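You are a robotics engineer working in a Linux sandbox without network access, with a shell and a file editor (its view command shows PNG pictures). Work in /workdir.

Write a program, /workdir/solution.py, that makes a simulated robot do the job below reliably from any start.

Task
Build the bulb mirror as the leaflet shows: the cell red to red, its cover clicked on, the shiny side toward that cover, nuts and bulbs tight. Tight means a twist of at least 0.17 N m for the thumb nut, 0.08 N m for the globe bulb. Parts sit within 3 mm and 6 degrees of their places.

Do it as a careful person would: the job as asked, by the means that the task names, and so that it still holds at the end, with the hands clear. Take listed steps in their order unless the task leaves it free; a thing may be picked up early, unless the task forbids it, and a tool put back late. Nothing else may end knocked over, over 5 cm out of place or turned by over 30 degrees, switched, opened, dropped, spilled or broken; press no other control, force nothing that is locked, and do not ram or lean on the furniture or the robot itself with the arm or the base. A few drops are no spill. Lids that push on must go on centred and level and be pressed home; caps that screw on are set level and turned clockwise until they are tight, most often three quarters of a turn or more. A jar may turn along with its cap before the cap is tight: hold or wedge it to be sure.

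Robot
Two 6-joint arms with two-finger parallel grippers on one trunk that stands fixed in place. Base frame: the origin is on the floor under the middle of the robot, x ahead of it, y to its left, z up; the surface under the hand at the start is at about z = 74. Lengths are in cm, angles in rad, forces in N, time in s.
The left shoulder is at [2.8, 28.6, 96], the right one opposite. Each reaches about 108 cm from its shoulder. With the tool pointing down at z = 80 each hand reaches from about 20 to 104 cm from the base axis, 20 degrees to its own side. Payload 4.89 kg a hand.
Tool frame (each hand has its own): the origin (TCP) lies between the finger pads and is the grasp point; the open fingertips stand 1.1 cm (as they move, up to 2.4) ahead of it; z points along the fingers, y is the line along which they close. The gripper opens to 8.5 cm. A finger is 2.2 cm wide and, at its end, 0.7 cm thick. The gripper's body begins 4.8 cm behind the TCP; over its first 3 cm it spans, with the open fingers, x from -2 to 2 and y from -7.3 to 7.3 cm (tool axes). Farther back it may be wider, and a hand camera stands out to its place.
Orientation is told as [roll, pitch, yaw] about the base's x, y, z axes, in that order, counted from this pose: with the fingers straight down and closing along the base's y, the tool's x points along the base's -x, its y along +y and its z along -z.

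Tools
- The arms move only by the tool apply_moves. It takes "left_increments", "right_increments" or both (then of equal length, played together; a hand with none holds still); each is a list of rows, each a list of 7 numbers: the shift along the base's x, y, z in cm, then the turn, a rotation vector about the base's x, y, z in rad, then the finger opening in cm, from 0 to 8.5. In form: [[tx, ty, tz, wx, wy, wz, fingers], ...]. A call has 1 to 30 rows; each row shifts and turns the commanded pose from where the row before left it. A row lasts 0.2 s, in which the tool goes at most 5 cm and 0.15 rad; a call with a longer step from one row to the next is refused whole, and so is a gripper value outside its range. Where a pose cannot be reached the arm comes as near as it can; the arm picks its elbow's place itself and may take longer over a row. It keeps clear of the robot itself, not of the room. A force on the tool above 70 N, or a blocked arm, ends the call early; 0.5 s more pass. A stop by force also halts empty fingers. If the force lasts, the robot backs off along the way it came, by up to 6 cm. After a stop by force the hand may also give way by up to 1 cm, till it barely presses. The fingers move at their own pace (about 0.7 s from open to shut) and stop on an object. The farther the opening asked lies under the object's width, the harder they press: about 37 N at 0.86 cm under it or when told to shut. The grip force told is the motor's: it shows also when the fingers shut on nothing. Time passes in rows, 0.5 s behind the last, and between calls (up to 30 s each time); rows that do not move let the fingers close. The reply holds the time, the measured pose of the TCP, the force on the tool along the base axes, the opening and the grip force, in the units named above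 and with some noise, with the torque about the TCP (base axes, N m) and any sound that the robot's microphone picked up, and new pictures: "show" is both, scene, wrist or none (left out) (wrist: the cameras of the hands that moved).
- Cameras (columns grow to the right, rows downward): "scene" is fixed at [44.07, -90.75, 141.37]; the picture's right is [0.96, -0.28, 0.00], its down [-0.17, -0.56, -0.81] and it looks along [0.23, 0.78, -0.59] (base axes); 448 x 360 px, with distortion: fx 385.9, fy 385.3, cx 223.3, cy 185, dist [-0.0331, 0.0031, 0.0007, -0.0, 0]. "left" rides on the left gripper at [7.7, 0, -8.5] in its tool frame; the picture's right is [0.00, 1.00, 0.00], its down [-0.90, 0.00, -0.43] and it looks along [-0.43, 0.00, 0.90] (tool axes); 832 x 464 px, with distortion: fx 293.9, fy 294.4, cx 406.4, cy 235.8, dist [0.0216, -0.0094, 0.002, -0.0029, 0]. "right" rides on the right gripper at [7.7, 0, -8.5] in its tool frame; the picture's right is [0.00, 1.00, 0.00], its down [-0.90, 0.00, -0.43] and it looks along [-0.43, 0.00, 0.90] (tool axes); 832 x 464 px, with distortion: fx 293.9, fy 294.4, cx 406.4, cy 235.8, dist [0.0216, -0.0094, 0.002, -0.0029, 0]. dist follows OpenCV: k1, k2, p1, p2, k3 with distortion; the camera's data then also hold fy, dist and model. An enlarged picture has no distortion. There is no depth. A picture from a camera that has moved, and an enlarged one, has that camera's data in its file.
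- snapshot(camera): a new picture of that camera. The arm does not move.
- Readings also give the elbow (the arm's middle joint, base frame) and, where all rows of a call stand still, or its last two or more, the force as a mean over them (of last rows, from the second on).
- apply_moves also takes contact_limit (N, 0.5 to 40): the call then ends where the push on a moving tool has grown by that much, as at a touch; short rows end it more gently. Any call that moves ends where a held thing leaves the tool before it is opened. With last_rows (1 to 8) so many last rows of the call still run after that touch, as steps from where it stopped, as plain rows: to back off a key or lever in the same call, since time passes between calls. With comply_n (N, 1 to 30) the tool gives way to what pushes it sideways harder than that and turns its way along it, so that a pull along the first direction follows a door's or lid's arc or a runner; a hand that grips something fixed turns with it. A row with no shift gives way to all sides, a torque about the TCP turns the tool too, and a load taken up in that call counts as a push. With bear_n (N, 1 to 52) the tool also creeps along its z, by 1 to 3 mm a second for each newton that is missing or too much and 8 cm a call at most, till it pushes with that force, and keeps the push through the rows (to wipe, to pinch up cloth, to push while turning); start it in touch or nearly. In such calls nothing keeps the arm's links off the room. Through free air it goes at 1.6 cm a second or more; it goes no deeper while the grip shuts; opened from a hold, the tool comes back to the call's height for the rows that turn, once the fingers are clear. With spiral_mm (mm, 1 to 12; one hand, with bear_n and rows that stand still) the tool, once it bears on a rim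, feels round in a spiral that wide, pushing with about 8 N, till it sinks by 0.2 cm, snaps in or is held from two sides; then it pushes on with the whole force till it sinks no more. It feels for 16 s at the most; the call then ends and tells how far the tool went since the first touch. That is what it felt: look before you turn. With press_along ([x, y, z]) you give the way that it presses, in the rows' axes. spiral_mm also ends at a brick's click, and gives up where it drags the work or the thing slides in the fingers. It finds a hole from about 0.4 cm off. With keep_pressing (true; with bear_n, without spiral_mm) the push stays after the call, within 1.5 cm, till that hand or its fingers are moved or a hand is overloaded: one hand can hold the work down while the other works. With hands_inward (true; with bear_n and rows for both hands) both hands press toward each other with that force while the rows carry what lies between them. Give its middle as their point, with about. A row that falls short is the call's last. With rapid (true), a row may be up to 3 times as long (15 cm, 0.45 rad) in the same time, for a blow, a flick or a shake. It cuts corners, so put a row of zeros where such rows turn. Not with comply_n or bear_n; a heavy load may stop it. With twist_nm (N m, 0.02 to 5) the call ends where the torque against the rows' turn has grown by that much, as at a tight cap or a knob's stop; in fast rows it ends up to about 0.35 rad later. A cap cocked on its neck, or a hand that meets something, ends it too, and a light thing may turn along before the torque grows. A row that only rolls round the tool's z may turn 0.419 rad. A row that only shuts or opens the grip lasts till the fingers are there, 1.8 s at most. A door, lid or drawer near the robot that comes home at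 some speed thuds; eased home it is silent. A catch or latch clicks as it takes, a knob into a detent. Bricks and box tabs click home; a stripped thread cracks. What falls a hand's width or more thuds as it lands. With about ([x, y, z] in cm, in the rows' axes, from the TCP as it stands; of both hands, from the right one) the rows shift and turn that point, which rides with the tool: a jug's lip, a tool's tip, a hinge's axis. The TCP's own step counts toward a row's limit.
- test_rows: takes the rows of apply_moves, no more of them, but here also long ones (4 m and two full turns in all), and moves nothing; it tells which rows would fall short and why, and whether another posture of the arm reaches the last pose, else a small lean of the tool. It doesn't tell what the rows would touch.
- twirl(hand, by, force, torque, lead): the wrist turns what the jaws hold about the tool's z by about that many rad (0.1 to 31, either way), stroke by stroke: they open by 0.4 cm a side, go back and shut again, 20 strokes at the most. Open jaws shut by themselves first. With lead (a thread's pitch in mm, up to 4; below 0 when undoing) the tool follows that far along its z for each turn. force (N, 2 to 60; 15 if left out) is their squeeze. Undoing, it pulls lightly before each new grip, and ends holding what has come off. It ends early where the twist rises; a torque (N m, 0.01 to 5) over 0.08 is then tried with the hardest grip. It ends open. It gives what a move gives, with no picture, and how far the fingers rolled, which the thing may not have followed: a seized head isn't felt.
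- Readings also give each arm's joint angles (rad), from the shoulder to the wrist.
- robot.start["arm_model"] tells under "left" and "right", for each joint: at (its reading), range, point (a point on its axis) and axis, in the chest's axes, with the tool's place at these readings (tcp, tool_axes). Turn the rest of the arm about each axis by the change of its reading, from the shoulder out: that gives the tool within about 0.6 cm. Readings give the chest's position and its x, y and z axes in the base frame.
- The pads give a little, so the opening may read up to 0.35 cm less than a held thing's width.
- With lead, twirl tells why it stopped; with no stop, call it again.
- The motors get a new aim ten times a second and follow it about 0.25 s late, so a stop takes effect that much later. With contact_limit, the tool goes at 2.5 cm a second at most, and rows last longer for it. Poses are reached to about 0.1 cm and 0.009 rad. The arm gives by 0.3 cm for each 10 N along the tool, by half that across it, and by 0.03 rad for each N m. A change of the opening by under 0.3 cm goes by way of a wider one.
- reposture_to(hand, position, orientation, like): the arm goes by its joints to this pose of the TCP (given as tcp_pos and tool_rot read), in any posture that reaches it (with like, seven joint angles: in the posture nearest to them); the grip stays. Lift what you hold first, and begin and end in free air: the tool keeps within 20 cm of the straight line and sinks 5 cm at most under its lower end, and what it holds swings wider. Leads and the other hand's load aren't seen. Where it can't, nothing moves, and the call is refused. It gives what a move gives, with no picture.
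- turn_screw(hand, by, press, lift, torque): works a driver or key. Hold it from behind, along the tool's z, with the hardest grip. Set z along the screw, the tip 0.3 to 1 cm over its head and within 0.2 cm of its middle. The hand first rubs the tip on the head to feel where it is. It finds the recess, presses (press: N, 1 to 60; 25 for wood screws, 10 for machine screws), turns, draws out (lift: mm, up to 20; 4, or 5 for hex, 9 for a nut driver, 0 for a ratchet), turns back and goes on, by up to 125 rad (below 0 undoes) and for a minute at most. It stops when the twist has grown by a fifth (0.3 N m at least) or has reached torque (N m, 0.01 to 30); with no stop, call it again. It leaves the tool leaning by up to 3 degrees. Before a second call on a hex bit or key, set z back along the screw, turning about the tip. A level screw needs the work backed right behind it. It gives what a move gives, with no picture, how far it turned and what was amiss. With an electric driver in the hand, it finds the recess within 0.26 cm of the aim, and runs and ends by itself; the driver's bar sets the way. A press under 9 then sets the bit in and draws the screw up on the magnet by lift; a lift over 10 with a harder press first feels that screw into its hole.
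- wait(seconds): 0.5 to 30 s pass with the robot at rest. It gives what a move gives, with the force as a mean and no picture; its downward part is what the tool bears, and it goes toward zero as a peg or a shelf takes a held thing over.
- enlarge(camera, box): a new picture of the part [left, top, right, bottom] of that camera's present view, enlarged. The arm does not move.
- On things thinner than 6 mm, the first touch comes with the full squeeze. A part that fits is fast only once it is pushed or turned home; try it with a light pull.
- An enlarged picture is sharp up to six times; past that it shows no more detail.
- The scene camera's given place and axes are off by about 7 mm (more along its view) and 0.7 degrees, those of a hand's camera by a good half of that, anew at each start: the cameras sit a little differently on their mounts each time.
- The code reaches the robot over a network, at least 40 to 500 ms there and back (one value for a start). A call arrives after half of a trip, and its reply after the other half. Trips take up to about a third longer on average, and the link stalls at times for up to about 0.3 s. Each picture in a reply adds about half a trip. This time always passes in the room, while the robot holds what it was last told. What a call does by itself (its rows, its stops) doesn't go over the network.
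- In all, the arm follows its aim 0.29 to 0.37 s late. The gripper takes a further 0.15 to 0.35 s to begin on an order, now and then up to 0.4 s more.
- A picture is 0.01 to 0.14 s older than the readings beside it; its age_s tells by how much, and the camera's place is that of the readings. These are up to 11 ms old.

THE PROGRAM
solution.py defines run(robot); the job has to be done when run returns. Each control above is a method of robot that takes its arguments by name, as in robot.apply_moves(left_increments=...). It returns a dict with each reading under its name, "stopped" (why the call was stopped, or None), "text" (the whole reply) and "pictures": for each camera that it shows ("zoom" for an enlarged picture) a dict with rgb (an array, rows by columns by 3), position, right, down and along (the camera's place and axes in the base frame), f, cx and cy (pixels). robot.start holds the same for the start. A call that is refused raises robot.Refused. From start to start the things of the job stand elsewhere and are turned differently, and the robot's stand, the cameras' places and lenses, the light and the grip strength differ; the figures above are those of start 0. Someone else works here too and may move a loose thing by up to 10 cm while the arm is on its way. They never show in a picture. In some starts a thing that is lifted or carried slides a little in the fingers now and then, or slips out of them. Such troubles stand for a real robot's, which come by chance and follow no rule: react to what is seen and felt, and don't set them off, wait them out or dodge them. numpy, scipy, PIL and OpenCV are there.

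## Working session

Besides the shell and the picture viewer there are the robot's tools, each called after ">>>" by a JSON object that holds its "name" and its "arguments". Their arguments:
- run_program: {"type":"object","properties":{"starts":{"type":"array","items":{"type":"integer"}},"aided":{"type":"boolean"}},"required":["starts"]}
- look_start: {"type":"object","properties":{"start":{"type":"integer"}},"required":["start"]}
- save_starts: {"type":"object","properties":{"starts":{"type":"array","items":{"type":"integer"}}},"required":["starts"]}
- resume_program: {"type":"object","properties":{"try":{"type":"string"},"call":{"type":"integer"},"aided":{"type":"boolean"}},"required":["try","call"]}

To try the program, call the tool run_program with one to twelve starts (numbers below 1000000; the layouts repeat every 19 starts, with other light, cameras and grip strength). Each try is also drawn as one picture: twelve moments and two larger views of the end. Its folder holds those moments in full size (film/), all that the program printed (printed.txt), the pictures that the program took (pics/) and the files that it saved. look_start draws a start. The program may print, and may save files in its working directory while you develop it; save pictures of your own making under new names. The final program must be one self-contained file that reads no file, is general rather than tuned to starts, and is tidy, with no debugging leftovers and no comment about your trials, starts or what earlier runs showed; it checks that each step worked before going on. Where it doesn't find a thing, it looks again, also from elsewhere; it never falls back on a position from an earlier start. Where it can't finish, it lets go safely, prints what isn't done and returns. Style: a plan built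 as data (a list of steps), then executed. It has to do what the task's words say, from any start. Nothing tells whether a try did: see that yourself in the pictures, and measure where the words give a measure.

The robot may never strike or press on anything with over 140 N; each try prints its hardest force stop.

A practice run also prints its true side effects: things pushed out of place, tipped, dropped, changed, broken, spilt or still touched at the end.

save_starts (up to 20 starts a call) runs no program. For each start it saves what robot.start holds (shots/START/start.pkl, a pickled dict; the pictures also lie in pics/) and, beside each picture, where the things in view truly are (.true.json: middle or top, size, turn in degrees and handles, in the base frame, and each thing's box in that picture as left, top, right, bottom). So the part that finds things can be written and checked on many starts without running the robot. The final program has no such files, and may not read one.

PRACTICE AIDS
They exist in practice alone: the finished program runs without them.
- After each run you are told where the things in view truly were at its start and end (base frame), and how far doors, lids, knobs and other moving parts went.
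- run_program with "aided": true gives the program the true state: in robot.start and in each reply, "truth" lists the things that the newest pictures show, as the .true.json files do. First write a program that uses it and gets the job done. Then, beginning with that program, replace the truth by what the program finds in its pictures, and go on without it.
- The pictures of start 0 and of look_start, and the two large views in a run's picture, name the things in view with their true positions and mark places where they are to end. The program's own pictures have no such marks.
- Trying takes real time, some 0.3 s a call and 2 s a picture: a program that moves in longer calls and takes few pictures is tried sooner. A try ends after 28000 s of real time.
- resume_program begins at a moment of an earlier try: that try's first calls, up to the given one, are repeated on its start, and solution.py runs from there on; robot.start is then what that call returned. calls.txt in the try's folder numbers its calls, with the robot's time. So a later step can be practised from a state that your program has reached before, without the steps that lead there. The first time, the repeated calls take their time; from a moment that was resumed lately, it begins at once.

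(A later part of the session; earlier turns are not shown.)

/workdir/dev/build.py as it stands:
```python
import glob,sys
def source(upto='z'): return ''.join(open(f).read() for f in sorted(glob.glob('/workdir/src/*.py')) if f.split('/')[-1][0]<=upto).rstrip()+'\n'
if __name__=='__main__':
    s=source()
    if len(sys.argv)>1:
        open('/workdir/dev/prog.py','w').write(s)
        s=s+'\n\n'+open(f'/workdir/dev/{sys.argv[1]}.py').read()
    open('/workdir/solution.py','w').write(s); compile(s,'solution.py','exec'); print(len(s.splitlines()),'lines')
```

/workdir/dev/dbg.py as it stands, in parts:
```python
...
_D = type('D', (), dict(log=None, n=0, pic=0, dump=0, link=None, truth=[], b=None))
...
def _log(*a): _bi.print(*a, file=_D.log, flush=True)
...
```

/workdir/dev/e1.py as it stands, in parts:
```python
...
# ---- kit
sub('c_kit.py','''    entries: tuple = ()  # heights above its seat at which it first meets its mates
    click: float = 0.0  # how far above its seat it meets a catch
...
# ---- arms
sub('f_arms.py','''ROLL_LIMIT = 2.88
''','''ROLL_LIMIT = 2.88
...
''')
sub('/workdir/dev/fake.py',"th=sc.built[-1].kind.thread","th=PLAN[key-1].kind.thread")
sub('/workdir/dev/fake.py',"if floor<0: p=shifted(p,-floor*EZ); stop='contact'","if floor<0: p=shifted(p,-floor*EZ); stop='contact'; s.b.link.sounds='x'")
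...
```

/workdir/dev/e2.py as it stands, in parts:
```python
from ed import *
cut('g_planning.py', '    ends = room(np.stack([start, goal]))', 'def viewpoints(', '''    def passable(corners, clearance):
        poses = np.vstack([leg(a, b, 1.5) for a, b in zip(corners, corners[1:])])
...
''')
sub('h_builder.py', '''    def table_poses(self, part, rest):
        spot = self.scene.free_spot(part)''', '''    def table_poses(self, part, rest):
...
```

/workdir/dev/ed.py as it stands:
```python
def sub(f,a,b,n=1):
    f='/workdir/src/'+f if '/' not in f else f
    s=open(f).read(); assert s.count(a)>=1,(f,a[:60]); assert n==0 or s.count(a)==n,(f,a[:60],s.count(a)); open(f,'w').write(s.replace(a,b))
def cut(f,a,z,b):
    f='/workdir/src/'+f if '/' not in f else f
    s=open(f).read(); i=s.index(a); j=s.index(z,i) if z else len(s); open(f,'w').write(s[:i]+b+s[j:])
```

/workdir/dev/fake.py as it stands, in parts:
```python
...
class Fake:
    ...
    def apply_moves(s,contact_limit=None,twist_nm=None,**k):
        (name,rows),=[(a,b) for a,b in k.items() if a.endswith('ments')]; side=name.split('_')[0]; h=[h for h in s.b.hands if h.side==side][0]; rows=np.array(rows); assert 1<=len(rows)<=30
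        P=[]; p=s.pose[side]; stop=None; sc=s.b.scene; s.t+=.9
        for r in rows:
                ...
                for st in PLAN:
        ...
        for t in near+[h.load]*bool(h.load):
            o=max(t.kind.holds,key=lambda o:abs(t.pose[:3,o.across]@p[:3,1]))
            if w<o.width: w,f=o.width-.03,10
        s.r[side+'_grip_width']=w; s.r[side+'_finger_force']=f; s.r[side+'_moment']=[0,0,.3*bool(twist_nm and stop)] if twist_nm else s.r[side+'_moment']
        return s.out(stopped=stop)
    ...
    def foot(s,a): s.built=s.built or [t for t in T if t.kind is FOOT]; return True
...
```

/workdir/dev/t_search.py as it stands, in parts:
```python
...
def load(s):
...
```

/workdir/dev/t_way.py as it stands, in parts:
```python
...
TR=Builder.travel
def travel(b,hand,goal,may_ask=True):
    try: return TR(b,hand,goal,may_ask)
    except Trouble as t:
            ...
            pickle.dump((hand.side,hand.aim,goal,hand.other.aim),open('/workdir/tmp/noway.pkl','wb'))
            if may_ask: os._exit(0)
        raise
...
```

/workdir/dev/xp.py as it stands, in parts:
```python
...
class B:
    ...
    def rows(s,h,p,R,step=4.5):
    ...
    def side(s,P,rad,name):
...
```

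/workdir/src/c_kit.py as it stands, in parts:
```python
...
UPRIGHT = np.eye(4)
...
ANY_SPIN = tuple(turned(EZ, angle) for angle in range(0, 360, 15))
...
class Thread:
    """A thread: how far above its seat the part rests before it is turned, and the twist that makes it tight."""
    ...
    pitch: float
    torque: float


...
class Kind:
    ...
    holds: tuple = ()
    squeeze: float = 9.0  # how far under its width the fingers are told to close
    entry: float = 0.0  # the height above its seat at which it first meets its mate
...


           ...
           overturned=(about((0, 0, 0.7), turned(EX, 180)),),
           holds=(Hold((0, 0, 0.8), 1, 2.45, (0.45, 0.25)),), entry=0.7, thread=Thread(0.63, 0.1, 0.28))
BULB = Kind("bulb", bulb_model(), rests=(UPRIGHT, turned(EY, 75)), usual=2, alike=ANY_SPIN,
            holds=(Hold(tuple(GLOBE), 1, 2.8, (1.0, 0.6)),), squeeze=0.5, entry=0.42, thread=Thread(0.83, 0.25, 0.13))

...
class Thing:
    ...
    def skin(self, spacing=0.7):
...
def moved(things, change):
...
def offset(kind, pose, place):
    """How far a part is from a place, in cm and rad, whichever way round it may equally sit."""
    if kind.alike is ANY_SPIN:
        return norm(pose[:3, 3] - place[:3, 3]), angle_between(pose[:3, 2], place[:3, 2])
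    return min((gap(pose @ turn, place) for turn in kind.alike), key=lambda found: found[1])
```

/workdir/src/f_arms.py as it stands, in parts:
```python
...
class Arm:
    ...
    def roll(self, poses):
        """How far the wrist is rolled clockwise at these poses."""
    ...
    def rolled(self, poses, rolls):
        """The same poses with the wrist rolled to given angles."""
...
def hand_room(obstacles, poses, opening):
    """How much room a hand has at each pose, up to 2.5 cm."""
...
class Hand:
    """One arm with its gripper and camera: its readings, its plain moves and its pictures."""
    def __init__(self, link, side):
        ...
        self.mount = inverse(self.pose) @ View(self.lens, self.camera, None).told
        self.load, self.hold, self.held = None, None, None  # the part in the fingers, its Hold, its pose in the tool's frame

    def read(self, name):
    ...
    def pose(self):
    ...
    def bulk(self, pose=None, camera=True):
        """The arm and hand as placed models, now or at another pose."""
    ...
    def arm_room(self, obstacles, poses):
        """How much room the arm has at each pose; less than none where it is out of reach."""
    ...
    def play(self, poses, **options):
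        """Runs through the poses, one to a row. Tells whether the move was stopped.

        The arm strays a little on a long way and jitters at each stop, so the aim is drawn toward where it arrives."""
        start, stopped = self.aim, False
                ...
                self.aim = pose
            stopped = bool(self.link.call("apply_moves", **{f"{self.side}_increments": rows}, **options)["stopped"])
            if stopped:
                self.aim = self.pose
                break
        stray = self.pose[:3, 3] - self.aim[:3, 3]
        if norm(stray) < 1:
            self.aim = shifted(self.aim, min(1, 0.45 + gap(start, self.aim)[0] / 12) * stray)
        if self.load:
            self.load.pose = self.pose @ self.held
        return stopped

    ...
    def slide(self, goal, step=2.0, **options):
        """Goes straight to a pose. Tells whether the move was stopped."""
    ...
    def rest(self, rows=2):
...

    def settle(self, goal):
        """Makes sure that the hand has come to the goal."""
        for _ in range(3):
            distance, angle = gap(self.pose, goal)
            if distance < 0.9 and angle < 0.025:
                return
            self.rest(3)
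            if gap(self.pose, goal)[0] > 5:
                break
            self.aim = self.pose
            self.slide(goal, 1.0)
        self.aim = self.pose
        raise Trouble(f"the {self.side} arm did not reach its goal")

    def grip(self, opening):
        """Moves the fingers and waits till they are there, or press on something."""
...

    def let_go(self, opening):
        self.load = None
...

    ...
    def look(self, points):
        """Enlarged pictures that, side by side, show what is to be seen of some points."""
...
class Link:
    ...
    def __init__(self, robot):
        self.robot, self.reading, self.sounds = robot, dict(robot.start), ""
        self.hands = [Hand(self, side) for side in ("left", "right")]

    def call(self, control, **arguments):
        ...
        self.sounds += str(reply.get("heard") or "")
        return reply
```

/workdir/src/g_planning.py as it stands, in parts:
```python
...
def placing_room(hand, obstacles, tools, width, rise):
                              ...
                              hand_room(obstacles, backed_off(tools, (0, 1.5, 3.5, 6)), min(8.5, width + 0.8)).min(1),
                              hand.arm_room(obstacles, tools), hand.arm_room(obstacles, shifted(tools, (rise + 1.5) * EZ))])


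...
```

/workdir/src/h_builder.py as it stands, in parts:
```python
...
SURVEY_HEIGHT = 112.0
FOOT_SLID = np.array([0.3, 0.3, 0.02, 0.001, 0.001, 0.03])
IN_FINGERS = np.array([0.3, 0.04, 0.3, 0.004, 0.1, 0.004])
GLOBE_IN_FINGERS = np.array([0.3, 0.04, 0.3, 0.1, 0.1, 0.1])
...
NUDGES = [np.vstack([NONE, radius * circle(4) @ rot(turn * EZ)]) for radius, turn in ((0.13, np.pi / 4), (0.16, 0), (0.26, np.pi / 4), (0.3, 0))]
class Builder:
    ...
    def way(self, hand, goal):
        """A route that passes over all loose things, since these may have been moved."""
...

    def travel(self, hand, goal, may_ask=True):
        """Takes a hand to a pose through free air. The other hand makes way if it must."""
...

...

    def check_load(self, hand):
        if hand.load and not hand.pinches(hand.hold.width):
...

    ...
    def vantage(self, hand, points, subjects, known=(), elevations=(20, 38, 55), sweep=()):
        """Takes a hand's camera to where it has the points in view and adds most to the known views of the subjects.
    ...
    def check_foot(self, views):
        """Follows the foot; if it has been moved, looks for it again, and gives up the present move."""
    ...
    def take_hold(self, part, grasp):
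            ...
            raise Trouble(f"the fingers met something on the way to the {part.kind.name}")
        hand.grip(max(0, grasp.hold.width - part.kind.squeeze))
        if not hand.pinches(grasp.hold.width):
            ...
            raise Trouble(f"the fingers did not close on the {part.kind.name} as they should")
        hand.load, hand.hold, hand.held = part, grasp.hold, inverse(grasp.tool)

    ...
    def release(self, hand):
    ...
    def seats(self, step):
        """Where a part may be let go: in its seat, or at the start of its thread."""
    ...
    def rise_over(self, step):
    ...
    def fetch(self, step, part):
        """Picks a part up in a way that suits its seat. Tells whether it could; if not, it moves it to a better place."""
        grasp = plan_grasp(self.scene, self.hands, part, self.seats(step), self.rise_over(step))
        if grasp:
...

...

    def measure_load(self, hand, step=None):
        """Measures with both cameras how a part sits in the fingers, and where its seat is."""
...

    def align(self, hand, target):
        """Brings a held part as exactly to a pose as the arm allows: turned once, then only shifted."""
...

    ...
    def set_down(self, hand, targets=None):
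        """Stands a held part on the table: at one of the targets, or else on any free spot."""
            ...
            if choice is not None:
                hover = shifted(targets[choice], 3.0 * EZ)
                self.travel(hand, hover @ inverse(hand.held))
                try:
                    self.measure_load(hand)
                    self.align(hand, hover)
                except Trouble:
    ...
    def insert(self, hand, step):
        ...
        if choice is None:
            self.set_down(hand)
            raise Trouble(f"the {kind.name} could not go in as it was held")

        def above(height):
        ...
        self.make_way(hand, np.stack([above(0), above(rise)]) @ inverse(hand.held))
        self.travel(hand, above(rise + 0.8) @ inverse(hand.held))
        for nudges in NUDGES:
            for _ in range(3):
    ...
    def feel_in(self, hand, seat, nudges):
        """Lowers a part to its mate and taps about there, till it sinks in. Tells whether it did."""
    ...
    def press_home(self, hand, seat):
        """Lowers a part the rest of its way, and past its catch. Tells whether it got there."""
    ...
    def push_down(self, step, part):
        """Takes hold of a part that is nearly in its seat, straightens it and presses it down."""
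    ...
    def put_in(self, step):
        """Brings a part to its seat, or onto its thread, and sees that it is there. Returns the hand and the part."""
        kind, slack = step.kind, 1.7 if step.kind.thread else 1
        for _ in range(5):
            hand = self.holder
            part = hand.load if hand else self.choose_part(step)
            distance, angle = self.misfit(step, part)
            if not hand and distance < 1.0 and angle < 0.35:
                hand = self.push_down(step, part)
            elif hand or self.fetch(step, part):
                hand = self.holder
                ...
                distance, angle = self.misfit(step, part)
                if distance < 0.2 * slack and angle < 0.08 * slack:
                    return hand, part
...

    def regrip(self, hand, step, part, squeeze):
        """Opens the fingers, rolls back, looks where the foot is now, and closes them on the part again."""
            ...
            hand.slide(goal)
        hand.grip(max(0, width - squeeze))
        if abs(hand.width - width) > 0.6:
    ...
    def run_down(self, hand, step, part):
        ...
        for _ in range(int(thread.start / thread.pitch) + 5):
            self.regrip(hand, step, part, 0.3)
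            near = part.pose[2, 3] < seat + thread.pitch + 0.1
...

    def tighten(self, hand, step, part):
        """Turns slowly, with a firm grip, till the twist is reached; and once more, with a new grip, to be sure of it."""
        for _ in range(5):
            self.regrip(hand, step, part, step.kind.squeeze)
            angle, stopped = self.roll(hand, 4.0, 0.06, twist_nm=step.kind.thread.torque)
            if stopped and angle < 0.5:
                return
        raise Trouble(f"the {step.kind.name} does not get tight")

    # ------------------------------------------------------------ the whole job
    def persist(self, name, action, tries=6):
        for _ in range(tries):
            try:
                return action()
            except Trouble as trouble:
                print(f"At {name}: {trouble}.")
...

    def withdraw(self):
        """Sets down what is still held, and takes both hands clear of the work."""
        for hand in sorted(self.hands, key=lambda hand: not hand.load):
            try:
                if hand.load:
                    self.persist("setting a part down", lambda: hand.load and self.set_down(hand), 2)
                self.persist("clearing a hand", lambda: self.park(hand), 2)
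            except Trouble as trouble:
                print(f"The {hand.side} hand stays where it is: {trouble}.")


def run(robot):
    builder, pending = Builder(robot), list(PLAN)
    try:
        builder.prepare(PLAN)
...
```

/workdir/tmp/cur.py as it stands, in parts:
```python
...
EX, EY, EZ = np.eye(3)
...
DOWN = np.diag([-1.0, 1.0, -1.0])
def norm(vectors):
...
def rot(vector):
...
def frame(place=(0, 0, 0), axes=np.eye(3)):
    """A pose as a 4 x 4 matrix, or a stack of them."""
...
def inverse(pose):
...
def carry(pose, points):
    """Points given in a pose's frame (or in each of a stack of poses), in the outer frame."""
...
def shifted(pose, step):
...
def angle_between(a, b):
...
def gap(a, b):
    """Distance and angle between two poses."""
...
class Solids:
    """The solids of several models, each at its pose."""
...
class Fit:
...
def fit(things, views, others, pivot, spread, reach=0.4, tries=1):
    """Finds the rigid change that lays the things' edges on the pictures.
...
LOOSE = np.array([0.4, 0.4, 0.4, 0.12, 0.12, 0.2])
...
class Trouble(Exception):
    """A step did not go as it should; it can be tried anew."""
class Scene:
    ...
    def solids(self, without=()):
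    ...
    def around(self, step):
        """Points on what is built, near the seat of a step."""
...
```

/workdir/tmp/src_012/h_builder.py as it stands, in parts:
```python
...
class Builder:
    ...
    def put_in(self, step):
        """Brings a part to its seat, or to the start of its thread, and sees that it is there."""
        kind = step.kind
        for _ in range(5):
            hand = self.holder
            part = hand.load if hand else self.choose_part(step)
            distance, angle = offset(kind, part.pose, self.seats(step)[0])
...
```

```bash
cd /workdir/dev; cat > e3.py <<'EOF'
from ed import *
K,F,H='c_kit.py','f_arms.py','h_builder.py'
sub(K,'''    torque: float
''','''    tight: float
''')
sub(K,"    squeeze: float = 9.0  # how far under its width the fingers are told to close","    force: float = np.inf  # how hard the fingers may press on it")
sub(K,"Thread(0.63, 0.1, 0.28)","Thread(0.63, 0.1, 0.17)")
sub(K,"squeeze=0.5, entry=0.42, thread=Thread(0.83, 0.25, 0.13)","force=15, entry=0.42, thread=Thread(0.83, 0.25, 0.08)")
cut(K,'''    if kind.alike is ANY_SPIN:
        return norm(pose''',None,'''    if kind.alike is ANY_SPIN:
        return norm(pose[:3, 3] - place[:3, 3]), angle_between(pose[:3, 2], place[:3, 2])
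    middle = frame(Thing(kind, UPRIGHT).middle)
    return min((gap(pose @ turn @ middle, place @ middle) for turn in kind.alike), key=lambda found: found[1])


''')
cut(F,'''            stopped = bool(self.link.call("apply_moves"''','''        if self.load:
            self.load.pose''','''            stopped = bool(self.link.call("apply_moves", **{f"{self.side}_increments": rows}, **options)["stopped"])
            if not stopped and gap(self.pose, self.aim)[0] > 0.9:
                self.link.call("wait", seconds=1)
                stopped = gap(self.pose, self.aim)[0] > 0.9
            if stopped:
                self.aim = self.pose
                break
        self.aim = shifted(self.aim, min(1, 0.45 + gap(start, self.aim)[0] / 12) * (self.pose - self.aim)[:3, 3])
''')
sub(F,'''Tells whether the move was stopped.

        The arm strays''','''Tells whether the move was stopped or fell short.

        The arm strays''')
cut(F,'    def settle(self, goal):','    def grip(','''    def settle(self, goal):
        """Makes sure that the hand has come to the goal."""
        for _ in range(3):
            distance, angle = gap(self.pose, goal)
            if distance < 0.9 and angle < 0.025:
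                return
            self.rest(3)
            self.aim = self.pose
            if gap(self.aim, goal)[0] < 3:
                self.slide(goal, 1.0)
        raise Trouble(f"the {self.side} arm did not reach its goal")

''')
sub(F,'''    def let_go(self''','''    def pinch(self, width, force):
        """Closes the fingers on a thing of a known width, with about that force or with all they have."""
        self.grip(max(0, width - 0.1 - 1.05 * force / self.link.strength))

    def twisted_by(self, torque):
        """Whether the tool, pointing down and at rest, is held back by that much from turning clockwise."""
        readings = [self.read("moment")[2]]
        while len(readings) < 6 and np.mean(readings) > torque - 0.04 / len(readings):
            self.link.call("wait", seconds=0.5)
            readings.append(self.read("moment")[2])
        return np.mean(readings) > torque

    def let_go(self''')
sub(F,'''        self.hands = [Hand(self, side)''','''        self.strength = 15.0  # the hardest grip read so far
        self.hands = [Hand(self, side)''')
sub(F,'''        return reply
''','''        self.strength = max(self.strength, *(hand.read("finger_force") for hand in self.hands))
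        return reply
''')
cut(H,'    def travel(self','    def check_load(','''    def follow(self, hand, poses):
        stopped = hand.play(poses)
        self.check_load(hand)
        if stopped:
            raise Trouble(f"the {hand.side} arm was stopped on its way")
        hand.settle(poses[-1])

    def travel(self, hand, goal):
        """Takes a hand to a pose through free air. The other hand makes way if it must."""
        poses = self.way(hand, goal)
        if poses is None and not hand.other.load:
            self.park(hand.other)
            poses = self.way(hand, goal)
        if poses is None:
            raise Trouble(f"there is no free way for the {hand.side} hand")
        self.follow(hand, poses)

    def leave(self, hand):
        """Takes a hand out to its own side. Tells whether there was a way."""
        goal = frame((48, np.sign(hand.arm.points[0, 1]) * 42, SURVEY_HEIGHT - 4), DOWN)
        poses = self.way(hand, hand.arm.rolled(goal[None], np.clip(hand.arm.roll(hand.aim[None]), -2.5, 2.5))[0])
        if poses is not None:
            self.follow(hand, poses)
        return poses is not None

    def park(self, hand):
        if not (self.leave(hand) or self.leave(hand.other) and self.leave(hand)):
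            raise Trouble(f"the {hand.side} hand has no way out")

    def make_way(self, hand, poses):
        """Sends the other hand off if it is near any of these poses of a hand."""
        other = Solids(hand.other.bulk(), margin=1.3)
        if min(hand_room(other, poses, 8.5).min(), hand.arm_room(other, poses).min()) < 2.4:
            self.park(hand.other)

''')
sub(H,"        hand.grip(max(0, grasp.hold.width - part.kind.squeeze))","        hand.pinch(grasp.hold.width, part.kind.force)")
cut(H,'    def measure_load(','    def align(','''    def find_load(self, hand, views):
        """Fits a held part to the views: where it was taken, or else slid down between the fingers."""
        part, others, best = hand.load, self.scene.solids([hand.load]), Fit(UPRIGHT)
        spread = GLOBE_IN_FINGERS if part.kind is BULB else IN_FINGERS
        for slip in (0, 0.6, 1.2, 1.8, 2.4):
            slid = frame(-slip * EZ)
            pivot = slid @ frame(carry(part.pose, hand.hold.point), hand.pose[:3, :3])
            result = fit(moved([part], slid), views, others, pivot, spread, 0.4, 4)
            if result.edges > best.edges + 0.02:
                best, best.change = result, result.change @ slid
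            if best.edges > 0.8:
                break
        return best

    def measure_load(self, hand, depth, step=None):
        """Measures with both cameras how a part sits in the fingers, and where its seat is, depth cm under it."""
        part, watcher, scene, known = hand.load, hand.other, self.scene, []
        subjects = [([part], LOOSE)] + [(scene.built, FOOT_SLID)] * bool(step)
        for least in (0.75, 0.7, 0.6, 0.6):
            points, before = np.vstack([part.skin(), scene.around(step)]) if step else part.skin(), part.middle
            views = hand.look(part.skin())
            self.vantage(watcher, points, subjects, views + known, sweep=shifted(hand.aim, np.linspace(0, -depth, 3)[:, None] * EZ))
            views += watcher.look(part.skin())
            hand.rest(1)
            self.check_load(hand)
            result = self.find_load(hand, views)
            if result.edges > 0.55:
                part.pose = result.change @ part.pose
                hand.held = inverse(hand.pose) @ part.pose
            if result.edges < least:
                known += views
            elif norm(part.middle - before) < 0.5:
                if step:
                    self.check_foot(watcher.look(scene.around(step)) + hand.look(scene.around(step)))
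                return
        raise Trouble(f"it is not clear how the {part.kind.name} sits in the fingers")

''')
sub(H,'''                hover = shifted(targets[choice], 3.0 * EZ)
                self.travel(hand, hover @ inverse(hand.held))
                try:
                    self.measure_load(hand)
''','''                hover = shifted(targets[choice], 3.0 * EZ)
                self.travel(hand, shifted(hover, EZ) @ inverse(hand.held))
                try:
                    self.measure_load(hand, 4)
''')
cut(H,'''        self.travel(hand, above(rise + 0.8) @ inverse(hand.held))
        for nudges''','''        self.set_down(hand)
        raise Trouble(f"the {kind.name} does not go in")''','''        self.travel(hand, above(rise + 2) @ inverse(hand.held))
        for attempt, nudges in enumerate(NUDGES):
            for _ in range(3):
                self.measure_load(hand, rise + 2, step)
                distance, angle = gap(part.pose, above(rise + 1.5))
                if distance < 1.5 and angle < 0.1:
                    break
                self.travel(hand, above(rise + 2) @ inverse(hand.held))
            if attempt:
                self.leave(hand.other)
            self.link.sounds = ""
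            self.align(hand, above(rise + 0.4))
            if self.feel_in(hand, above(0), nudges @ self.scene.foot.pose[:3, :3].T) and self.press_home(hand, above(0)):
                return self.release(hand)
            short = part.pose[2, 3] - above(0)[2, 3]
            print(f"The {kind.name} stopped {short:.1f} cm short of its seat.")
            hand.slide(shifted(hand.aim, (rise + 2 - short) * EZ), 0.8)
            self.check_load(hand)
''')
sub(H,'''        kind, slack = step.kind, 1.7 if step.kind.thread else 1
        for _ in range(5):
            hand = self.holder
''','''        kind = step.kind
        for _ in range(5):
            hand, slack = self.holder, 1.5 if kind.thread else 1
''')
sub(H,'''                hand = self.push_down(step, part)
''','''                hand, slack = self.push_down(step, part), slack + 0.2
''')
sub(H,"if distance < 0.2 * slack and angle < 0.08 * slack:","if distance < 0.25 * slack and angle < 0.08 * slack:")
sub(H,"def regrip(self, hand, step, part, squeeze):","def regrip(self, hand, step, part, force):")
sub(H,"        hand.grip(max(0, width - squeeze))","        hand.pinch(width, force)")
sub(H,"self.regrip(hand, step, part, 0.3)","self.regrip(hand, step, part, 8)")
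cut(H,'    def tighten(','    # ------------------------------------------------------------ the whole job','''    def tighten(self, hand, step, part):
        """Turns in small steps till the twist, read at rest, is ample; or safely enough, if the grip gives way before."""
        for attempt in range(4):
            self.regrip(hand, step, part, step.kind.force)
            angle = 0
            while angle < 3:
                wanted = step.kind.thread.tight + (0.07 if attempt == 0 and angle < 1.3 else 0.035)
                turn = 0.11 if hand.read("moment")[2] < wanted - 0.14 else 0.05
                angle += turn
                hand.play([hand.aim @ frame(axes=rot(turn * EZ))])
                if hand.twisted_by(wanted):
                    return
        raise Trouble(f"the {step.kind.name} does not get tight")

''')
EOF
python e3.py; cat > hook.py <<'EOF'
_tw = Hand.twisted_by
def _twisted(s, t):
    n = _D.n; r = _tw(s, t); _log(f'  TIGHT want {t:.3f} last {s.read("moment")[2]:.2f} n{_D.n - n + 1} {r}'); return r
Hand.twisted_by = _twisted
_pr = print
def print(*a):
    _pr(*a)
    if not str(a[0]).startswith('Done'):
        _D.bad = getattr(_D, 'bad', 0) + 1
        if _D.bad > 9: raise RuntimeError('too many troubles')
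EOF
python - <<'EOF'
from ed import *
sub('/workdir/dev/fake.py',"s.r[side+'_moment']=[0,0,.3*bool(twist_nm and stop)] if twist_nm else s.r[side+'_moment']","s.r[side+'_moment']=[0,0,.3*(len(rows)==1 and f>0)]")
sub('/workdir/dev/fake.py',"abs(t.pose[:3,o.across]@p[:3,1]))","abs((p@h.held if t is h.load else t.pose)[:3,o.across]@p[:3,1]))")
sub('/workdir/dev/fake.py',"w,f=o.width-.03,10","w,f=o.width-.03,min(37,37*(o.width-w))")
EOF
export OMP_NUM_THREADS=1 OPENBLAS_NUM_THREADS=1; (python -u fake.py 2 16 4 > ../tmp/fa.txt 2>&1 &) ; python -u fake.py 7 0 9 | grep -v "grasp\|tighten" | cut -c1-200; sleep 20; grep -v "grasp\|tighten" ../tmp/fa.txt| cut -c1-200
```

```text
===== 7 15
At the cell, red end to the red plate: the cell is not in the fingers any more.
At the cell, red end to the red plate: the cell is not in the fingers any more.
At the cell, red end to the red plate: the cell is not in the fingers any more.
One view is left out: there is no free way for the right hand.
One view is left out: there is no free way for the left hand.
At the cell, red end to the red plate: the cell is not in the fingers any more.
At the cell, red end to the red plate: the cell is not in the fingers any more.
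At the cell, red end to the red plate: the cell is not in the fingers any more.
Stopped: the cell, red end to the red plate did not succeed. Not done: the cell, red end to the red plate; the cover; the first post, groove inward; the second post, groove inward; the panel, shiny si
end t=416 calls 216 pics 88 cpu 41
===== 0 15
At the cell, red end to the red plate: the cell is not in the fingers any more.
At the cell, red end to the red plate: the cell is not in the fingers any more.
At the cell, red end to the red plate: the cell is not in the fingers any more.
One view is left out: there is no free way for the right hand.
One view is left out: there is no free way for the left hand.
At the cell, red end to the red plate: the cell is not in the fingers any more.
At the cell, red end to the red plate: the cell is not in the fingers any more.
At the cell, red end to the red plate: the cell is not in the fingers any more.
Stopped: the cell, red end to the red plate did not succeed. Not done: the cell, red end to the red plate; the cover; the first post, groove inward; the second post, groove inward; the panel, shiny si
end t=394 calls 216 pics 89 cpu 50
===== 9 15
At the cell, red end to the red plate: the cell is not in the fingers any more.
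At the cell, red end to the red plate: the cell is not in the fingers any more.
At the cell, red end to the red plate: the cell is not in the fingers any more.
One view is left out: there is no free way for the right hand.
One view is left out: there is no free way for the left hand.
At the cell, red end to the red plate: the cell is not in the fingers any more.
At the cell, red end to the red plate: the cell is not in the fingers any more.
At the cell, red end to the red plate: the cell is not in the fingers any more.
Stopped: the cell, red end to the red plate did not succeed. Not done: the cell, red end to the red plate; the cover; the first post, groove inward; the second post, groove inward; the panel, shiny si
end t=408 calls 218 pics 90 cpu 51
===== 2 15
At the cell, red end to the red plate: the cell is not in the fingers any more.
At the cell, red end to the red plate: the cell is not in the fingers any more.
At the cell, red end to the red plate: the cell is not in the fingers any more.
One view is left out: there is no free way for the right hand.
One view is left out: there is no free way for the left hand.
At the cell, red end to the red plate: the cell is not in the fingers any more.
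At the cell, red end to the red plate: the cell is not in the fingers any more.
At the cell, red end to the red plate: the cell is not in the fingers any more.
Stopped: the cell, red end to the red plate did not succeed. Not done: the cell, red end to the red plate; the cover; the first post, groove inward; the second post, groove inward; the panel, shiny si
end t=402 calls 215 pics 89 cpu 47
===== 16 15
At the cell, red end to the red plate: the cell is not in the fingers any more.
At the cell, red end to the red plate: the cell is not in the fingers any more.
At the cell, red end to the red plate: the cell is not in the fingers any more.
One view is left out: there is no free way for the right hand.
One view is left out: there is no free way for the left hand.
At the cell, red end to the red plate: the cell is not in the fingers any more.
At the cell, red end to the red plate: the cell is not in the fingers any more.
At the cell, red end to the red plate: the cell is not in the fingers any more.
Stopped: the cell, red end to the red plate did not succeed. Not done: the cell, red end to the red plate; the cover; the first post, groove inward; the second post, groove inward; the panel, shiny si
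end t=423 calls 217 pics 89 cpu 49
===== 4 15
At the cell, red end to the red plate: the cell is not in the fingers any more.
At the cell, red end to the red plate: the cell is not in the fingers any more.
At the cell, red end to the red plate: the cell is not in the fingers any more.
One view is left out: there is no free way for the right hand.
One view is left out: there is no free way for the left hand.
At the cell, red end to the red plate: the cell is not in the fingers any more.
At the cell, red end to the red plate: the cell is not in the fingers any more.
At the cell, red end to the red plate: the cell is not in the fingers any more.
Stopped: the cell, red end to the red plate did not succeed. Not done: the cell, red end to the red plate; the cover; the first post, groove inward; the second post, groove inward; the panel, shiny si
end t=404 calls 215 pics 89 cpu 53
```

```bash
cd /workdir/dev; python - <<'EOF'
from ed import *
sub('/workdir/dev/fake.py',"min(37,37*(o.width-w))","min(37,37*(o.width-rows[-1,6]))")
EOF
export OMP_NUM_THREADS=1 OPENBLAS_NUM_THREADS=1; (python -u fake.py 2 16 4 > ../tmp/fa.txt 2>&1 &) ; python -u fake.py 7 0 9 | grep -v "grasp\|tighten" | cut -c1-200 | uniq -c; sleep 20; grep -v "grasp\|tighten" ../tmp/fa.txt| cut -c1-200 | uniq -c
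```

```text
      1 ===== 7 15
      1   !! room left -0.29 [68.58  6.62 91.71] ['regrip', 'pinch', 'grip', 'rest']
      1 end t=1176 calls 618 pics 179 cpu 108
      1 ===== 0 15
      6 At the panel, shiny side to the cover: there is no free way for the left hand.
      1 Stopped: the panel, shiny side to the cover did not succeed. Not done: the panel, shiny side to the cover; the light bar; the first nut; the second nut; the middle bulb; the second bulb; the third bul
      2 At setting a part down: the panel cannot be set down as it is held.
      1 The left hand stays where it is: setting a part down did not succeed.
      1 end t=331 calls 183 pics 71 cpu 30
      1 ===== 9 15
      1   !! room right -0.28 [43.26  4.97 91.71] ['regrip', 'pinch', 'grip', 'rest']
      1   !! room left -0.28 [61.98 -2.06 91.71] ['regrip', 'pinch', 'grip', 'rest']
      1 end t=1120 calls 609 pics 182 cpu 87
      1 ===== 2 15
      1   !! room right -0.28 [62.5  -3.   91.71] ['regrip', 'pinch', 'grip', 'rest']
      1 end t=1132 calls 614 pics 180 cpu 96
      1 ===== 16 15
      1   !! room left -0.28 [63.19 18.44 91.71] ['regrip', 'pinch', 'grip', 'rest']
      1   !! room right -0.29 [51.73  2.06 91.71] ['regrip', 'pinch', 'grip', 'rest']
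      1 end t=1123 calls 609 pics 180 cpu 100
      1 ===== 4 15
      1   !! room right -0.29 [62.68 -8.29 91.71] ['regrip', 'pinch', 'grip', 'rest']
```

```bash
cd /workdir/dev; sed -i -e 's/def travel(b,hand,goal,may_ask=True):/def travel(b,hand,goal):/' -e 's/return TR(b,hand,goal,may_ask)/return TR(b,hand,goal)/' -e 's/if may_ask: os._exit(0)/os._exit(0)/' t_way.py; export OMP_NUM_THREADS=1 OPENBLAS_NUM_THREADS=1; python -u t_way.py 0 | tail -8; tail -3 ../tmp/fa.txt
```

```text
  grasp post right cost 2.01 hold1 open 3.9 lean 0.17/0.17 3.2s t=190 calls 107 pics 48 cpu 18
  grasp post left cost 0.59 hold0 open 3.5 lean 0.00/0.00 0.5s t=244 calls 136 pics 58 cpu 21
  grasp panel left cost 0.75 hold0 open 2.0 lean 0.17/0.17 0.7s t=305 calls 168 pics 69 cpu 24
  NOWAY left ['perform', 'persist', '<lambda>', 'mount', 'put_in', 'insert'] from [77.41 22.49 89.13] [-0.02 -0.17 -0.98] to [ 80.31  -6.45 103.3 ] [ 0.03 -0.17 -0.98] other [ 48. -42. 108.] [ 0.  0. -1.]
    scene [2.55 2.55] [ 4.5 -9. ] (array([[ 0.03,  0.67,  1.32,  1.98,  1.4 , -1.62],
       [ 0.38,  1.05,  0.29,  1.43,  1.42, -1.03]]), array([ True, False]))
    all [2.55 2.55] [ 4.5 -9. ] (array([[ 0.03,  0.67,  1.32,  1.98,  1.4 , -1.62],
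       [ 0.38,  1.05,  0.29,  1.43,  1.42, -1.03]]), array([ True, False]))
  grasp nut right cost 0.22 hold0 open 4.0 lean 0.00/0.00 3.0s t=588 calls 325 pics 119 cpu 48
  !! room right -0.29 [63.73 11.68 91.71] ['regrip', 'pinch', 'grip', 'rest']
  grasp bulb left cost 0.50 hold0 open 4.3 lean 0.00/0.00 16.7s t=749 calls 408 pics 137 cpu 69
```

```bash
cd /workdir/dev; cat > e4.py <<'EOF'
from ed import *
K,F,H,G='c_kit.py','f_arms.py','h_builder.py','g_planning.py'
sub(G,"shifted(tools, (rise + 1.5) * EZ)","shifted(tools, (rise + 2.4) * EZ)")
sub(H,"part, self.seats(step), self.rise_over(step))","part, self.seats(step), self.rise_over(step) + 1.5)")
sub(H,"        hand.load, hand.hold, hand.held = part, grasp.hold, inverse(grasp.tool)","        hand.load, hand.hold, hand.held, hand.source = part, grasp.hold, inverse(grasp.tool), part.pose")
sub(F,"        self.load, self.hold, self.held = None, None, None  # the part in the fingers, its Hold, its pose in the tool's frame",
"""        self.load, self.hold = None, None  # the part in the fingers, and its Hold
        self.held, self.source = None, None  # its pose in the tool's frame, and the pose that it was taken from""")
cut(H,'    def withdraw(self):','def run(robot):','''    def withdraw(self):
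        """Sets down what is still held, on the table or else where it came from, and takes both hands clear of the work."""
        for hand in sorted(self.hands, key=lambda hand: not hand.load):
            for back in (False, True, True):
                try:
                    if hand.load:
                        self.set_down(hand, [hand.source] * back)
                    self.park(hand)
                    break
                except Trouble as trouble:
                    print(f"At clearing the {hand.side} hand: {trouble}.")


''')
EOF
python e4.py; export OMP_NUM_THREADS=1 OPENBLAS_NUM_THREADS=1; (python -u fake.py 1 3 6 8 10 > ../tmp/fa.txt 2>&1 &) ; python -u fake.py 0 11 14 15 17 > ../tmp/fb.txt 2>&1;  cat ../tmp/fa.txt ../tmp/fb.txt | grep -v "grasp\|'pinch'" | cut -c1-200 | uniq -c
```

```text
      1 ===== 1 15
      1 end t=1114 calls 608 pics 183 cpu 97
      1 ===== 3 15
      1 end t=1130 calls 605 pics 177 cpu 93
      1 ===== 6 15
      1 end t=1110 calls 605 pics 178 cpu 94
      1 ===== 8 15
      1 end t=1151 calls 614 pics 179 cpu 87
      1 ===== 10 15
      1 end t=1133 calls 610 pics 181 cpu 103
      1 ===== 0 15
      1 end t=1117 calls 611 pics 178 cpu 122
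      1 ===== 11 15
      1 end t=1126 calls 612 pics 180 cpu 112
      1 ===== 14 15
      1 end t=1125 calls 611 pics 179 cpu 85
      1 ===== 15 15
      1 end t=1144 calls 612 pics 181 cpu 99
      1 ===== 17 15
      1 end t=1124 calls 607 pics 179 cpu 100
```

```bash
cd /workdir; python dev/build.py dbg
```

```text
2219 lines
```

>>> {"name": "run_program", "arguments": {"starts": [20,22,23,24], "aided": true}}

```text
start 20: the program ran to its end; ended at 1603 s after 832 calls; force stops 0; side effects: none; picture: runs/016_start20/film.png
truly, at the start (base frame, cm): mirror foot middle [64.8, 2.1, 82.2], turned -154.0 degrees; grooved post middle [71.8, 34.3, 80.0], turned -177.0 degrees; grooved post middle [72.5, 20.3, 80.0], turned -177.0 degrees; mirror panel middle [79.5, 27.6, 79.9], turned -87.0 degrees; light bar middle [59.8, 27.1, 76.7], turned -63.0 degrees; battery cell middle [63.2, -18.2, 75.4], turned -85.0 degrees; battery cover middle [52.6, -22.0, 75.2], turned 111.0 degrees; thumb nut middle [53.6, -36.5, 74.6], turned -124.0 degrees; thumb nut middle [60.4, -26.6, 75.1], turned -99.0 degrees; globe bulb middle [59.7, -36.4, 77.1], turned -20.0 degrees; globe bulb middle [75.2, -13.6, 76.7], turned -4.0 degrees; globe bulb middle [81.6, 0.1, 76.2], turned -92.0 degrees; frame tray middle [70.3, 27.2, 75.7], turned -87.0 degrees; bulb tray middle [70.3, -23.6, 75.0], turned -85.0 degrees; mirror leaflet middle [95.8, -2.2, 87.3], turned -87.0 degrees
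truly, at the end (base frame, cm): mirror foot middle [64.9, 1.8, 82.2], turned -156.0 degrees; grooved post middle [74.6, 4.0, 81.7], turned -156.0 degrees; grooved post middle [56.8, -4.1, 81.7], turned 24.0 degrees; mirror panel middle [65.7, -0.1, 81.6], turned -156.0 degrees; light bar middle [65.8, 0.0, 88.8], turned -156.0 degrees; battery cell middle [63.9, 4.0, 77.3], turned -156.0 degrees; battery cover middle [63.9, 4.0, 77.5], turned -156.0 degrees; thumb nut middle [74.8, 4.1, 89.6], turned -124.0 degrees; thumb nut middle [56.6, -4.1, 89.6], turned -103.0 degrees; globe bulb middle [70.5, 2.1, 91.3], turned 17.0 degrees; globe bulb middle [61.0, -2.2, 91.3], turned 4.0 degrees; globe bulb middle [65.8, 0.0, 91.3], turned -83.0 degrees; frame tray middle [70.4, 27.2, 75.7], turned -87.0 degrees; bulb tray middle [70.4, -23.6, 75.0], turned -85.0 degrees
[85] At the cover: the cover is not where it was.
[88] The cover is not where it was.
calls 832 robot 1603s real 3073s cpu 252s built 12

start 22: the program ran to its end; ended at 1501 s after 801 calls; force stops 0; side effects: none; picture: runs/016_start22/film.png
truly, at the start (base frame, cm): mirror foot middle [56.1, -10.3, 82.2], turned 94.0 degrees; grooved post middle [52.0, 28.8, 80.0], turned 173.0 degrees; grooved post middle [50.2, 15.0, 80.0], turned 173.0 degrees; mirror panel middle [58.4, 20.9, 79.9], turned -97.0 degrees; light bar middle [38.2, 13.5, 76.7], turned 69.0 degrees; battery cell middle [41.9, -30.0, 75.4], turned -90.0 degrees; battery cover middle [45.4, -53.8, 75.2], turned -87.0 degrees; thumb nut middle [58.9, -33.4, 75.1], turned 12.0 degrees; thumb nut middle [39.4, -50.8, 74.6], turned -177.0 degrees; globe bulb middle [31.6, -16.8, 76.2], turned -176.0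 degrees; globe bulb middle [78.0, -35.8, 76.2], turned 173.0 degrees; globe bulb middle [64.1, -42.0, 76.2], turned 110.0 degrees; mirror leaflet middle [75.4, -4.9, 87.3], turned -92.0 degrees; bulb tray middle [48.5, -36.0, 75.0], turned -90.0 degrees; frame tray middle [49.3, 22.1, 75.7], turned -97.0 degrees
truly, at the end (base frame, cm): mirror foot middle [55.8, -9.6, 82.2], turned 90.0 degrees; grooved post middle [53.9, -19.4, 81.7], turned 88.0 degrees; grooved post middle [53.8, 0.2, 81.7], turned -89.0 degrees; mirror panel middle [53.8, -9.6, 81.6], turned 90.0 degrees; light bar middle [53.9, -9.6, 88.8], turned 90.0 degrees; battery cover middle [58.2, -9.6, 77.5], turned -90.0 degrees; thumb nut middle [53.8, 0.4, 89.6], turned 0.0 degrees; thumb nut middle [53.9, -19.6, 89.6], turned 174.0 degrees; globe bulb middle [62.8, -19.6, 75.2], turned 96.0 degrees; globe bulb middle [53.9, -4.4, 91.3], turned -112.0 degrees; globe bulb middle [53.9, -9.6, 91.3], turned 140.0 degrees; bulb tray middle [48.5, -36.0, 75.0], turned -90.0 degrees; mirror leaflet middle [75.4, -4.9, 87.3], turned -92.0 degrees; frame tray middle [49.2, 22.1, 75.7], turned -97.0 degrees
[393] At the first nut: the nut is not to be seen in its seat.
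[597] The bulb is not where it was.
[619] The bulb cannot go in as it lies; it is set down elsewhere first.
[619] At the middle bulb: the fingers cannot get at the bulb.
[793] The bulb cannot go in as it lies; it is set down elsewhere first.
[793] At the third bulb: the fingers cannot get at the bulb.
[797] The bulb cannot go in as it lies; it is set down elsewhere first.
[797] At the third bulb: the fingers cannot get at the bulb.
[801] The bulb cannot go in as it lies; it is set down elsewhere first.
[801] At the third bulb: the fingers cannot get at the bulb.
14, in run
    builder.perform(step)
    ~~~~~~~~~~~~~~~^^^^^^
  File "solution.py", line 2094, in perform
    self.persist(step.name, lambda: self.mount(step))
    ~~~~~~~~~~~~^^^^^^^^^^^^^^^^^^^^^^^^^^^^^^^^^^^^^
  File "solution.py", line 2076, in persist
    print(f"At {name}: {trouble}.")
    ~~~~~^^^^^^^^^^^^^^^^^^^^^^^^^^
  File "<string>", line 10, in print
RuntimeError: too many troubles

calls 801 robot 1501s real 2921s cpu 276s built 11

start 23: the program ran to its end; ended at 2190 s after 1047 calls; force stops 0; side effects: none; picture: runs/016_start23/film.png
truly, at the start (base frame, cm): mirror foot middle [61.2, 1.8, 82.2], turned -93.0 degrees; grooved post middle [60.2, 35.6, 80.0], turned 176.0 degrees; grooved post middle [59.1, 21.7, 80.0], turned 176.0 degrees; mirror panel middle [67.0, 28.1, 79.9], turned -94.0 degrees; light bar middle [46.7, 21.2, 76.7], turned 59.0 degrees; battery cell middle [51.9, -20.0, 75.4], turned -90.0 degrees; battery cover middle [54.3, -30.3, 75.7], turned 123.0 degrees; thumb nut middle [52.0, -7.0, 74.6], turned 7.0 degrees; thumb nut middle [66.7, -29.6, 75.1], turned 169.0 degrees; globe bulb middle [47.3, 0.9, 76.2], turned -65.0 degrees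; globe bulb middle [63.1, -24.2, 76.7], turned -77.0 degrees; globe bulb middle [71.5, -16.2, 76.2], turned 100.0 degrees; frame tray middle [57.9, 28.8, 75.7], turned -94.0 degrees; bulb tray middle [58.5, -26.0, 75.0], turned -90.0 degrees; mirror leaflet middle [85.8, -1.3, 87.3], turned -86.0 degrees
truly, at the end (base frame, cm): mirror foot middle [61.2, 2.2, 82.2], turned -95.0 degrees; grooved post middle [64.0, 11.9, 81.7], turned -95.0 degrees; grooved post middle [62.5, -7.7, 81.7], turned 85.0 degrees; mirror panel middle [63.3, 2.1, 81.6], turned -94.0 degrees; light bar middle [63.3, 2.0, 88.8], turned 85.0 degrees; battery cell middle [58.8, 2.4, 77.3], turned -95.0 degrees; battery cover middle [58.8, 2.4, 77.5], turned 85.0 degrees; thumb nut middle [62.4, -7.9, 89.6], turned -24.0 degrees; thumb nut middle [64.0, 12.0, 89.6], turned 153.0 degrees; globe bulb middle [63.3, 2.0, 91.3], turned -54.0 degrees; globe bulb middle [63.7, 7.2, 91.3], turned -21.0 degrees; globe bulb middle [62.8, -3.1, 91.3], turned 140.0 degrees; frame tray middle [57.9, 28.8, 75.7], turned -94.0 degrees; bulb tray middle [58.6, -26.0, 75.0], turned -90.0 degrees
calls 1047 robot 2190s real 4356s cpu 233s built 12

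start 24: the program ran to its end; ended at 1520 s after 830 calls; force stops 0; side effects: none; picture: runs/016_start24/film.png
truly, at the start (base frame, cm): mirror foot middle [56.6, 5.8, 82.2], turned -95.0 degrees; grooved post middle [57.3, 41.7, 80.0], turned 176.0 degrees; grooved post middle [56.4, 27.8, 80.0], turned 176.0 degrees; mirror panel middle [64.2, 34.3, 79.9], turned -94.0 degrees; light bar middle [41.8, 28.7, 76.4], turned -65.0 degrees; battery cell middle [46.9, -15.0, 75.4], turned -90.0 degrees; battery cover middle [67.4, -8.4, 75.2], turned -78.0 degrees; thumb nut middle [39.4, -21.5, 74.6], turned 12.0 degrees; thumb nut middle [46.6, 5.6, 74.6], turned 4.0 degrees; globe bulb middle [58.0, -19.6, 76.7], turned 172.0 degrees; globe bulb middle [39.9, -3.9, 76.2], turned -172.0 degrees; globe bulb middle [73.7, -21.0, 76.2], turned -146.0 degrees; bulb tray middle [53.5, -21.0, 75.0], turned -90.0 degrees; frame tray middle [55.1, 34.9, 75.7], turned -94.0 degrees; mirror leaflet middle [81.0, 7.0, 87.3], turned -90.0 degrees
truly, at the end (base frame, cm): mirror foot middle [56.9, 5.9, 82.2], turned -95.0 degrees; grooved post middle [59.7, 15.5, 81.7], turned -93.0 degrees; grooved post middle [58.1, -4.1, 81.7], turned 85.0 degrees; mirror panel middle [59.0, 5.7, 81.6], turned -95.0 degrees; light bar middle [59.0, 5.7, 88.8], turned -95.0 degrees; battery cover middle [54.5, 6.1, 77.5], turned -95.0 degrees; thumb nut middle [59.7, 15.7, 89.6], turned 4.0 degrees; thumb nut middle [58.0, -4.2, 89.6], turned -40.0 degrees; globe bulb middle [58.5, 0.5, 91.3], turned -148.0 degrees; globe bulb middle [59.0, 5.7, 91.3], turned -177.0 degrees; globe bulb middle [59.4, 10.9, 91.3], turned -90.0 degrees; frame tray middle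 [55.1, 34.9, 75.7], turned -94.0 degrees; bulb tray middle [53.5, -21.0, 75.0], turned -90.0 degrees
[214] The light bar is not where it was.
[268] The nut is not where it was.
calls 830 robot 1520s real 3041s cpu 298s built 12
```

```bash
cd /workdir; for s in 20 22 23 24; do echo == $s; awk '/^[0-9]+ t[0-9]+/{t=$2;n=$1} /^###/{print n,t,NR,substr($0,5,70)}' runs/016_start$s/log.txt; done
```

```text
== 20
77 t192 126 Done: the cell, red end to the red plate.
84 t215 137 At the cover: the cover is not where it was.
87 t222 142 The cover is not where it was.
132 t348 218 Done: the cover.
165 t420 264 Done: the first post, groove inward.
196 t477 310 Done: the second post, groove inward.
236 t551 363 Done: the panel, shiny side to the cover.
273 t628 413 Done: the light bar.
435 t903 629 Done: the first nut.
588 t1158 830 Done: the second nut.
669 t1302 936 Done: the middle bulb.
750 t1449 1043 Done: the second bulb.
827 t1595 1145 Done: the third bulb.
== 22
86 t185 138 Done: the cell, red end to the red plate.
121 t255 190 Done: the cover.
154 t319 237 Done: the first post, groove inward.
187 t380 284 Done: the second post, groove inward.
225 t445 335 Done: the panel, shiny side to the cover.
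261 t503 388 Done: the light bar.
390 t729 557 At the first nut: the nut is not to be seen in its seat.
433 t805 612 Done: the first nut.
555 t1022 769 Done: the second nut.
596 t1093 824 The bulb is not where it was.
618 t1167 865 The bulb cannot go in as it lies; it is set down elsewhere first.
618 t1167 868 At the middle bulb: the fingers cannot get at the bulb.
695 t1313 971 Done: the middle bulb.
786 t1465 1087 Done: the second bulb.
792 t1476 1095 The bulb cannot go in as it lies; it is set down elsewhere first.
792 t1476 1098 At the third bulb: the fingers cannot get at the bulb.
796 t1488 1105 The bulb cannot go in as it lies; it is set down elsewhere first.
796 t1488 1108 At the third bulb: the fingers cannot get at the bulb.
800 t1501 1115 The bulb cannot go in as it lies; it is set down elsewhere first.
800 t1501 1118 At the third bulb: the fingers cannot get at the bulb.
== 23
75 t212 124 Done: the cell, red end to the red plate.
105 t287 169 Done: the cover.
138 t367 216 Done: the first post, groove inward.
169 t436 261 Done: the second post, groove inward.
209 t518 314 Done: the panel, shiny side to the cover.
239 t586 359 Done: the light bar.
510 t1083 741 Done: the first nut.
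809 t1621 1176 Done: the second nut.
885 t1800 1275 Done: the middle bulb.
969 t2000 1382 Done: the second bulb.
1043 t2178 1480 Done: the third bulb.
== 24
75 t169 124 Done: the cell, red end to the red plate.
104 t222 168 Done: the cover.
137 t281 215 Done: the first post, groove inward.
171 t338 261 Done: the second post, groove inward.
209 t405 314 Done: the panel, shiny side to the cover.
213 t416 319 The light bar is not where it was.
259 t530 397 Done: the light bar.
267 t545 405 The nut is not where it was.
420 t828 622 Done: the first nut.
572 t1075 827 Done: the second nut.
654 t1220 935 Done: the middle bulb.
741 t1370 1050 Done: the second bulb.
826 t1513 1159 Done: the third bulb.
```

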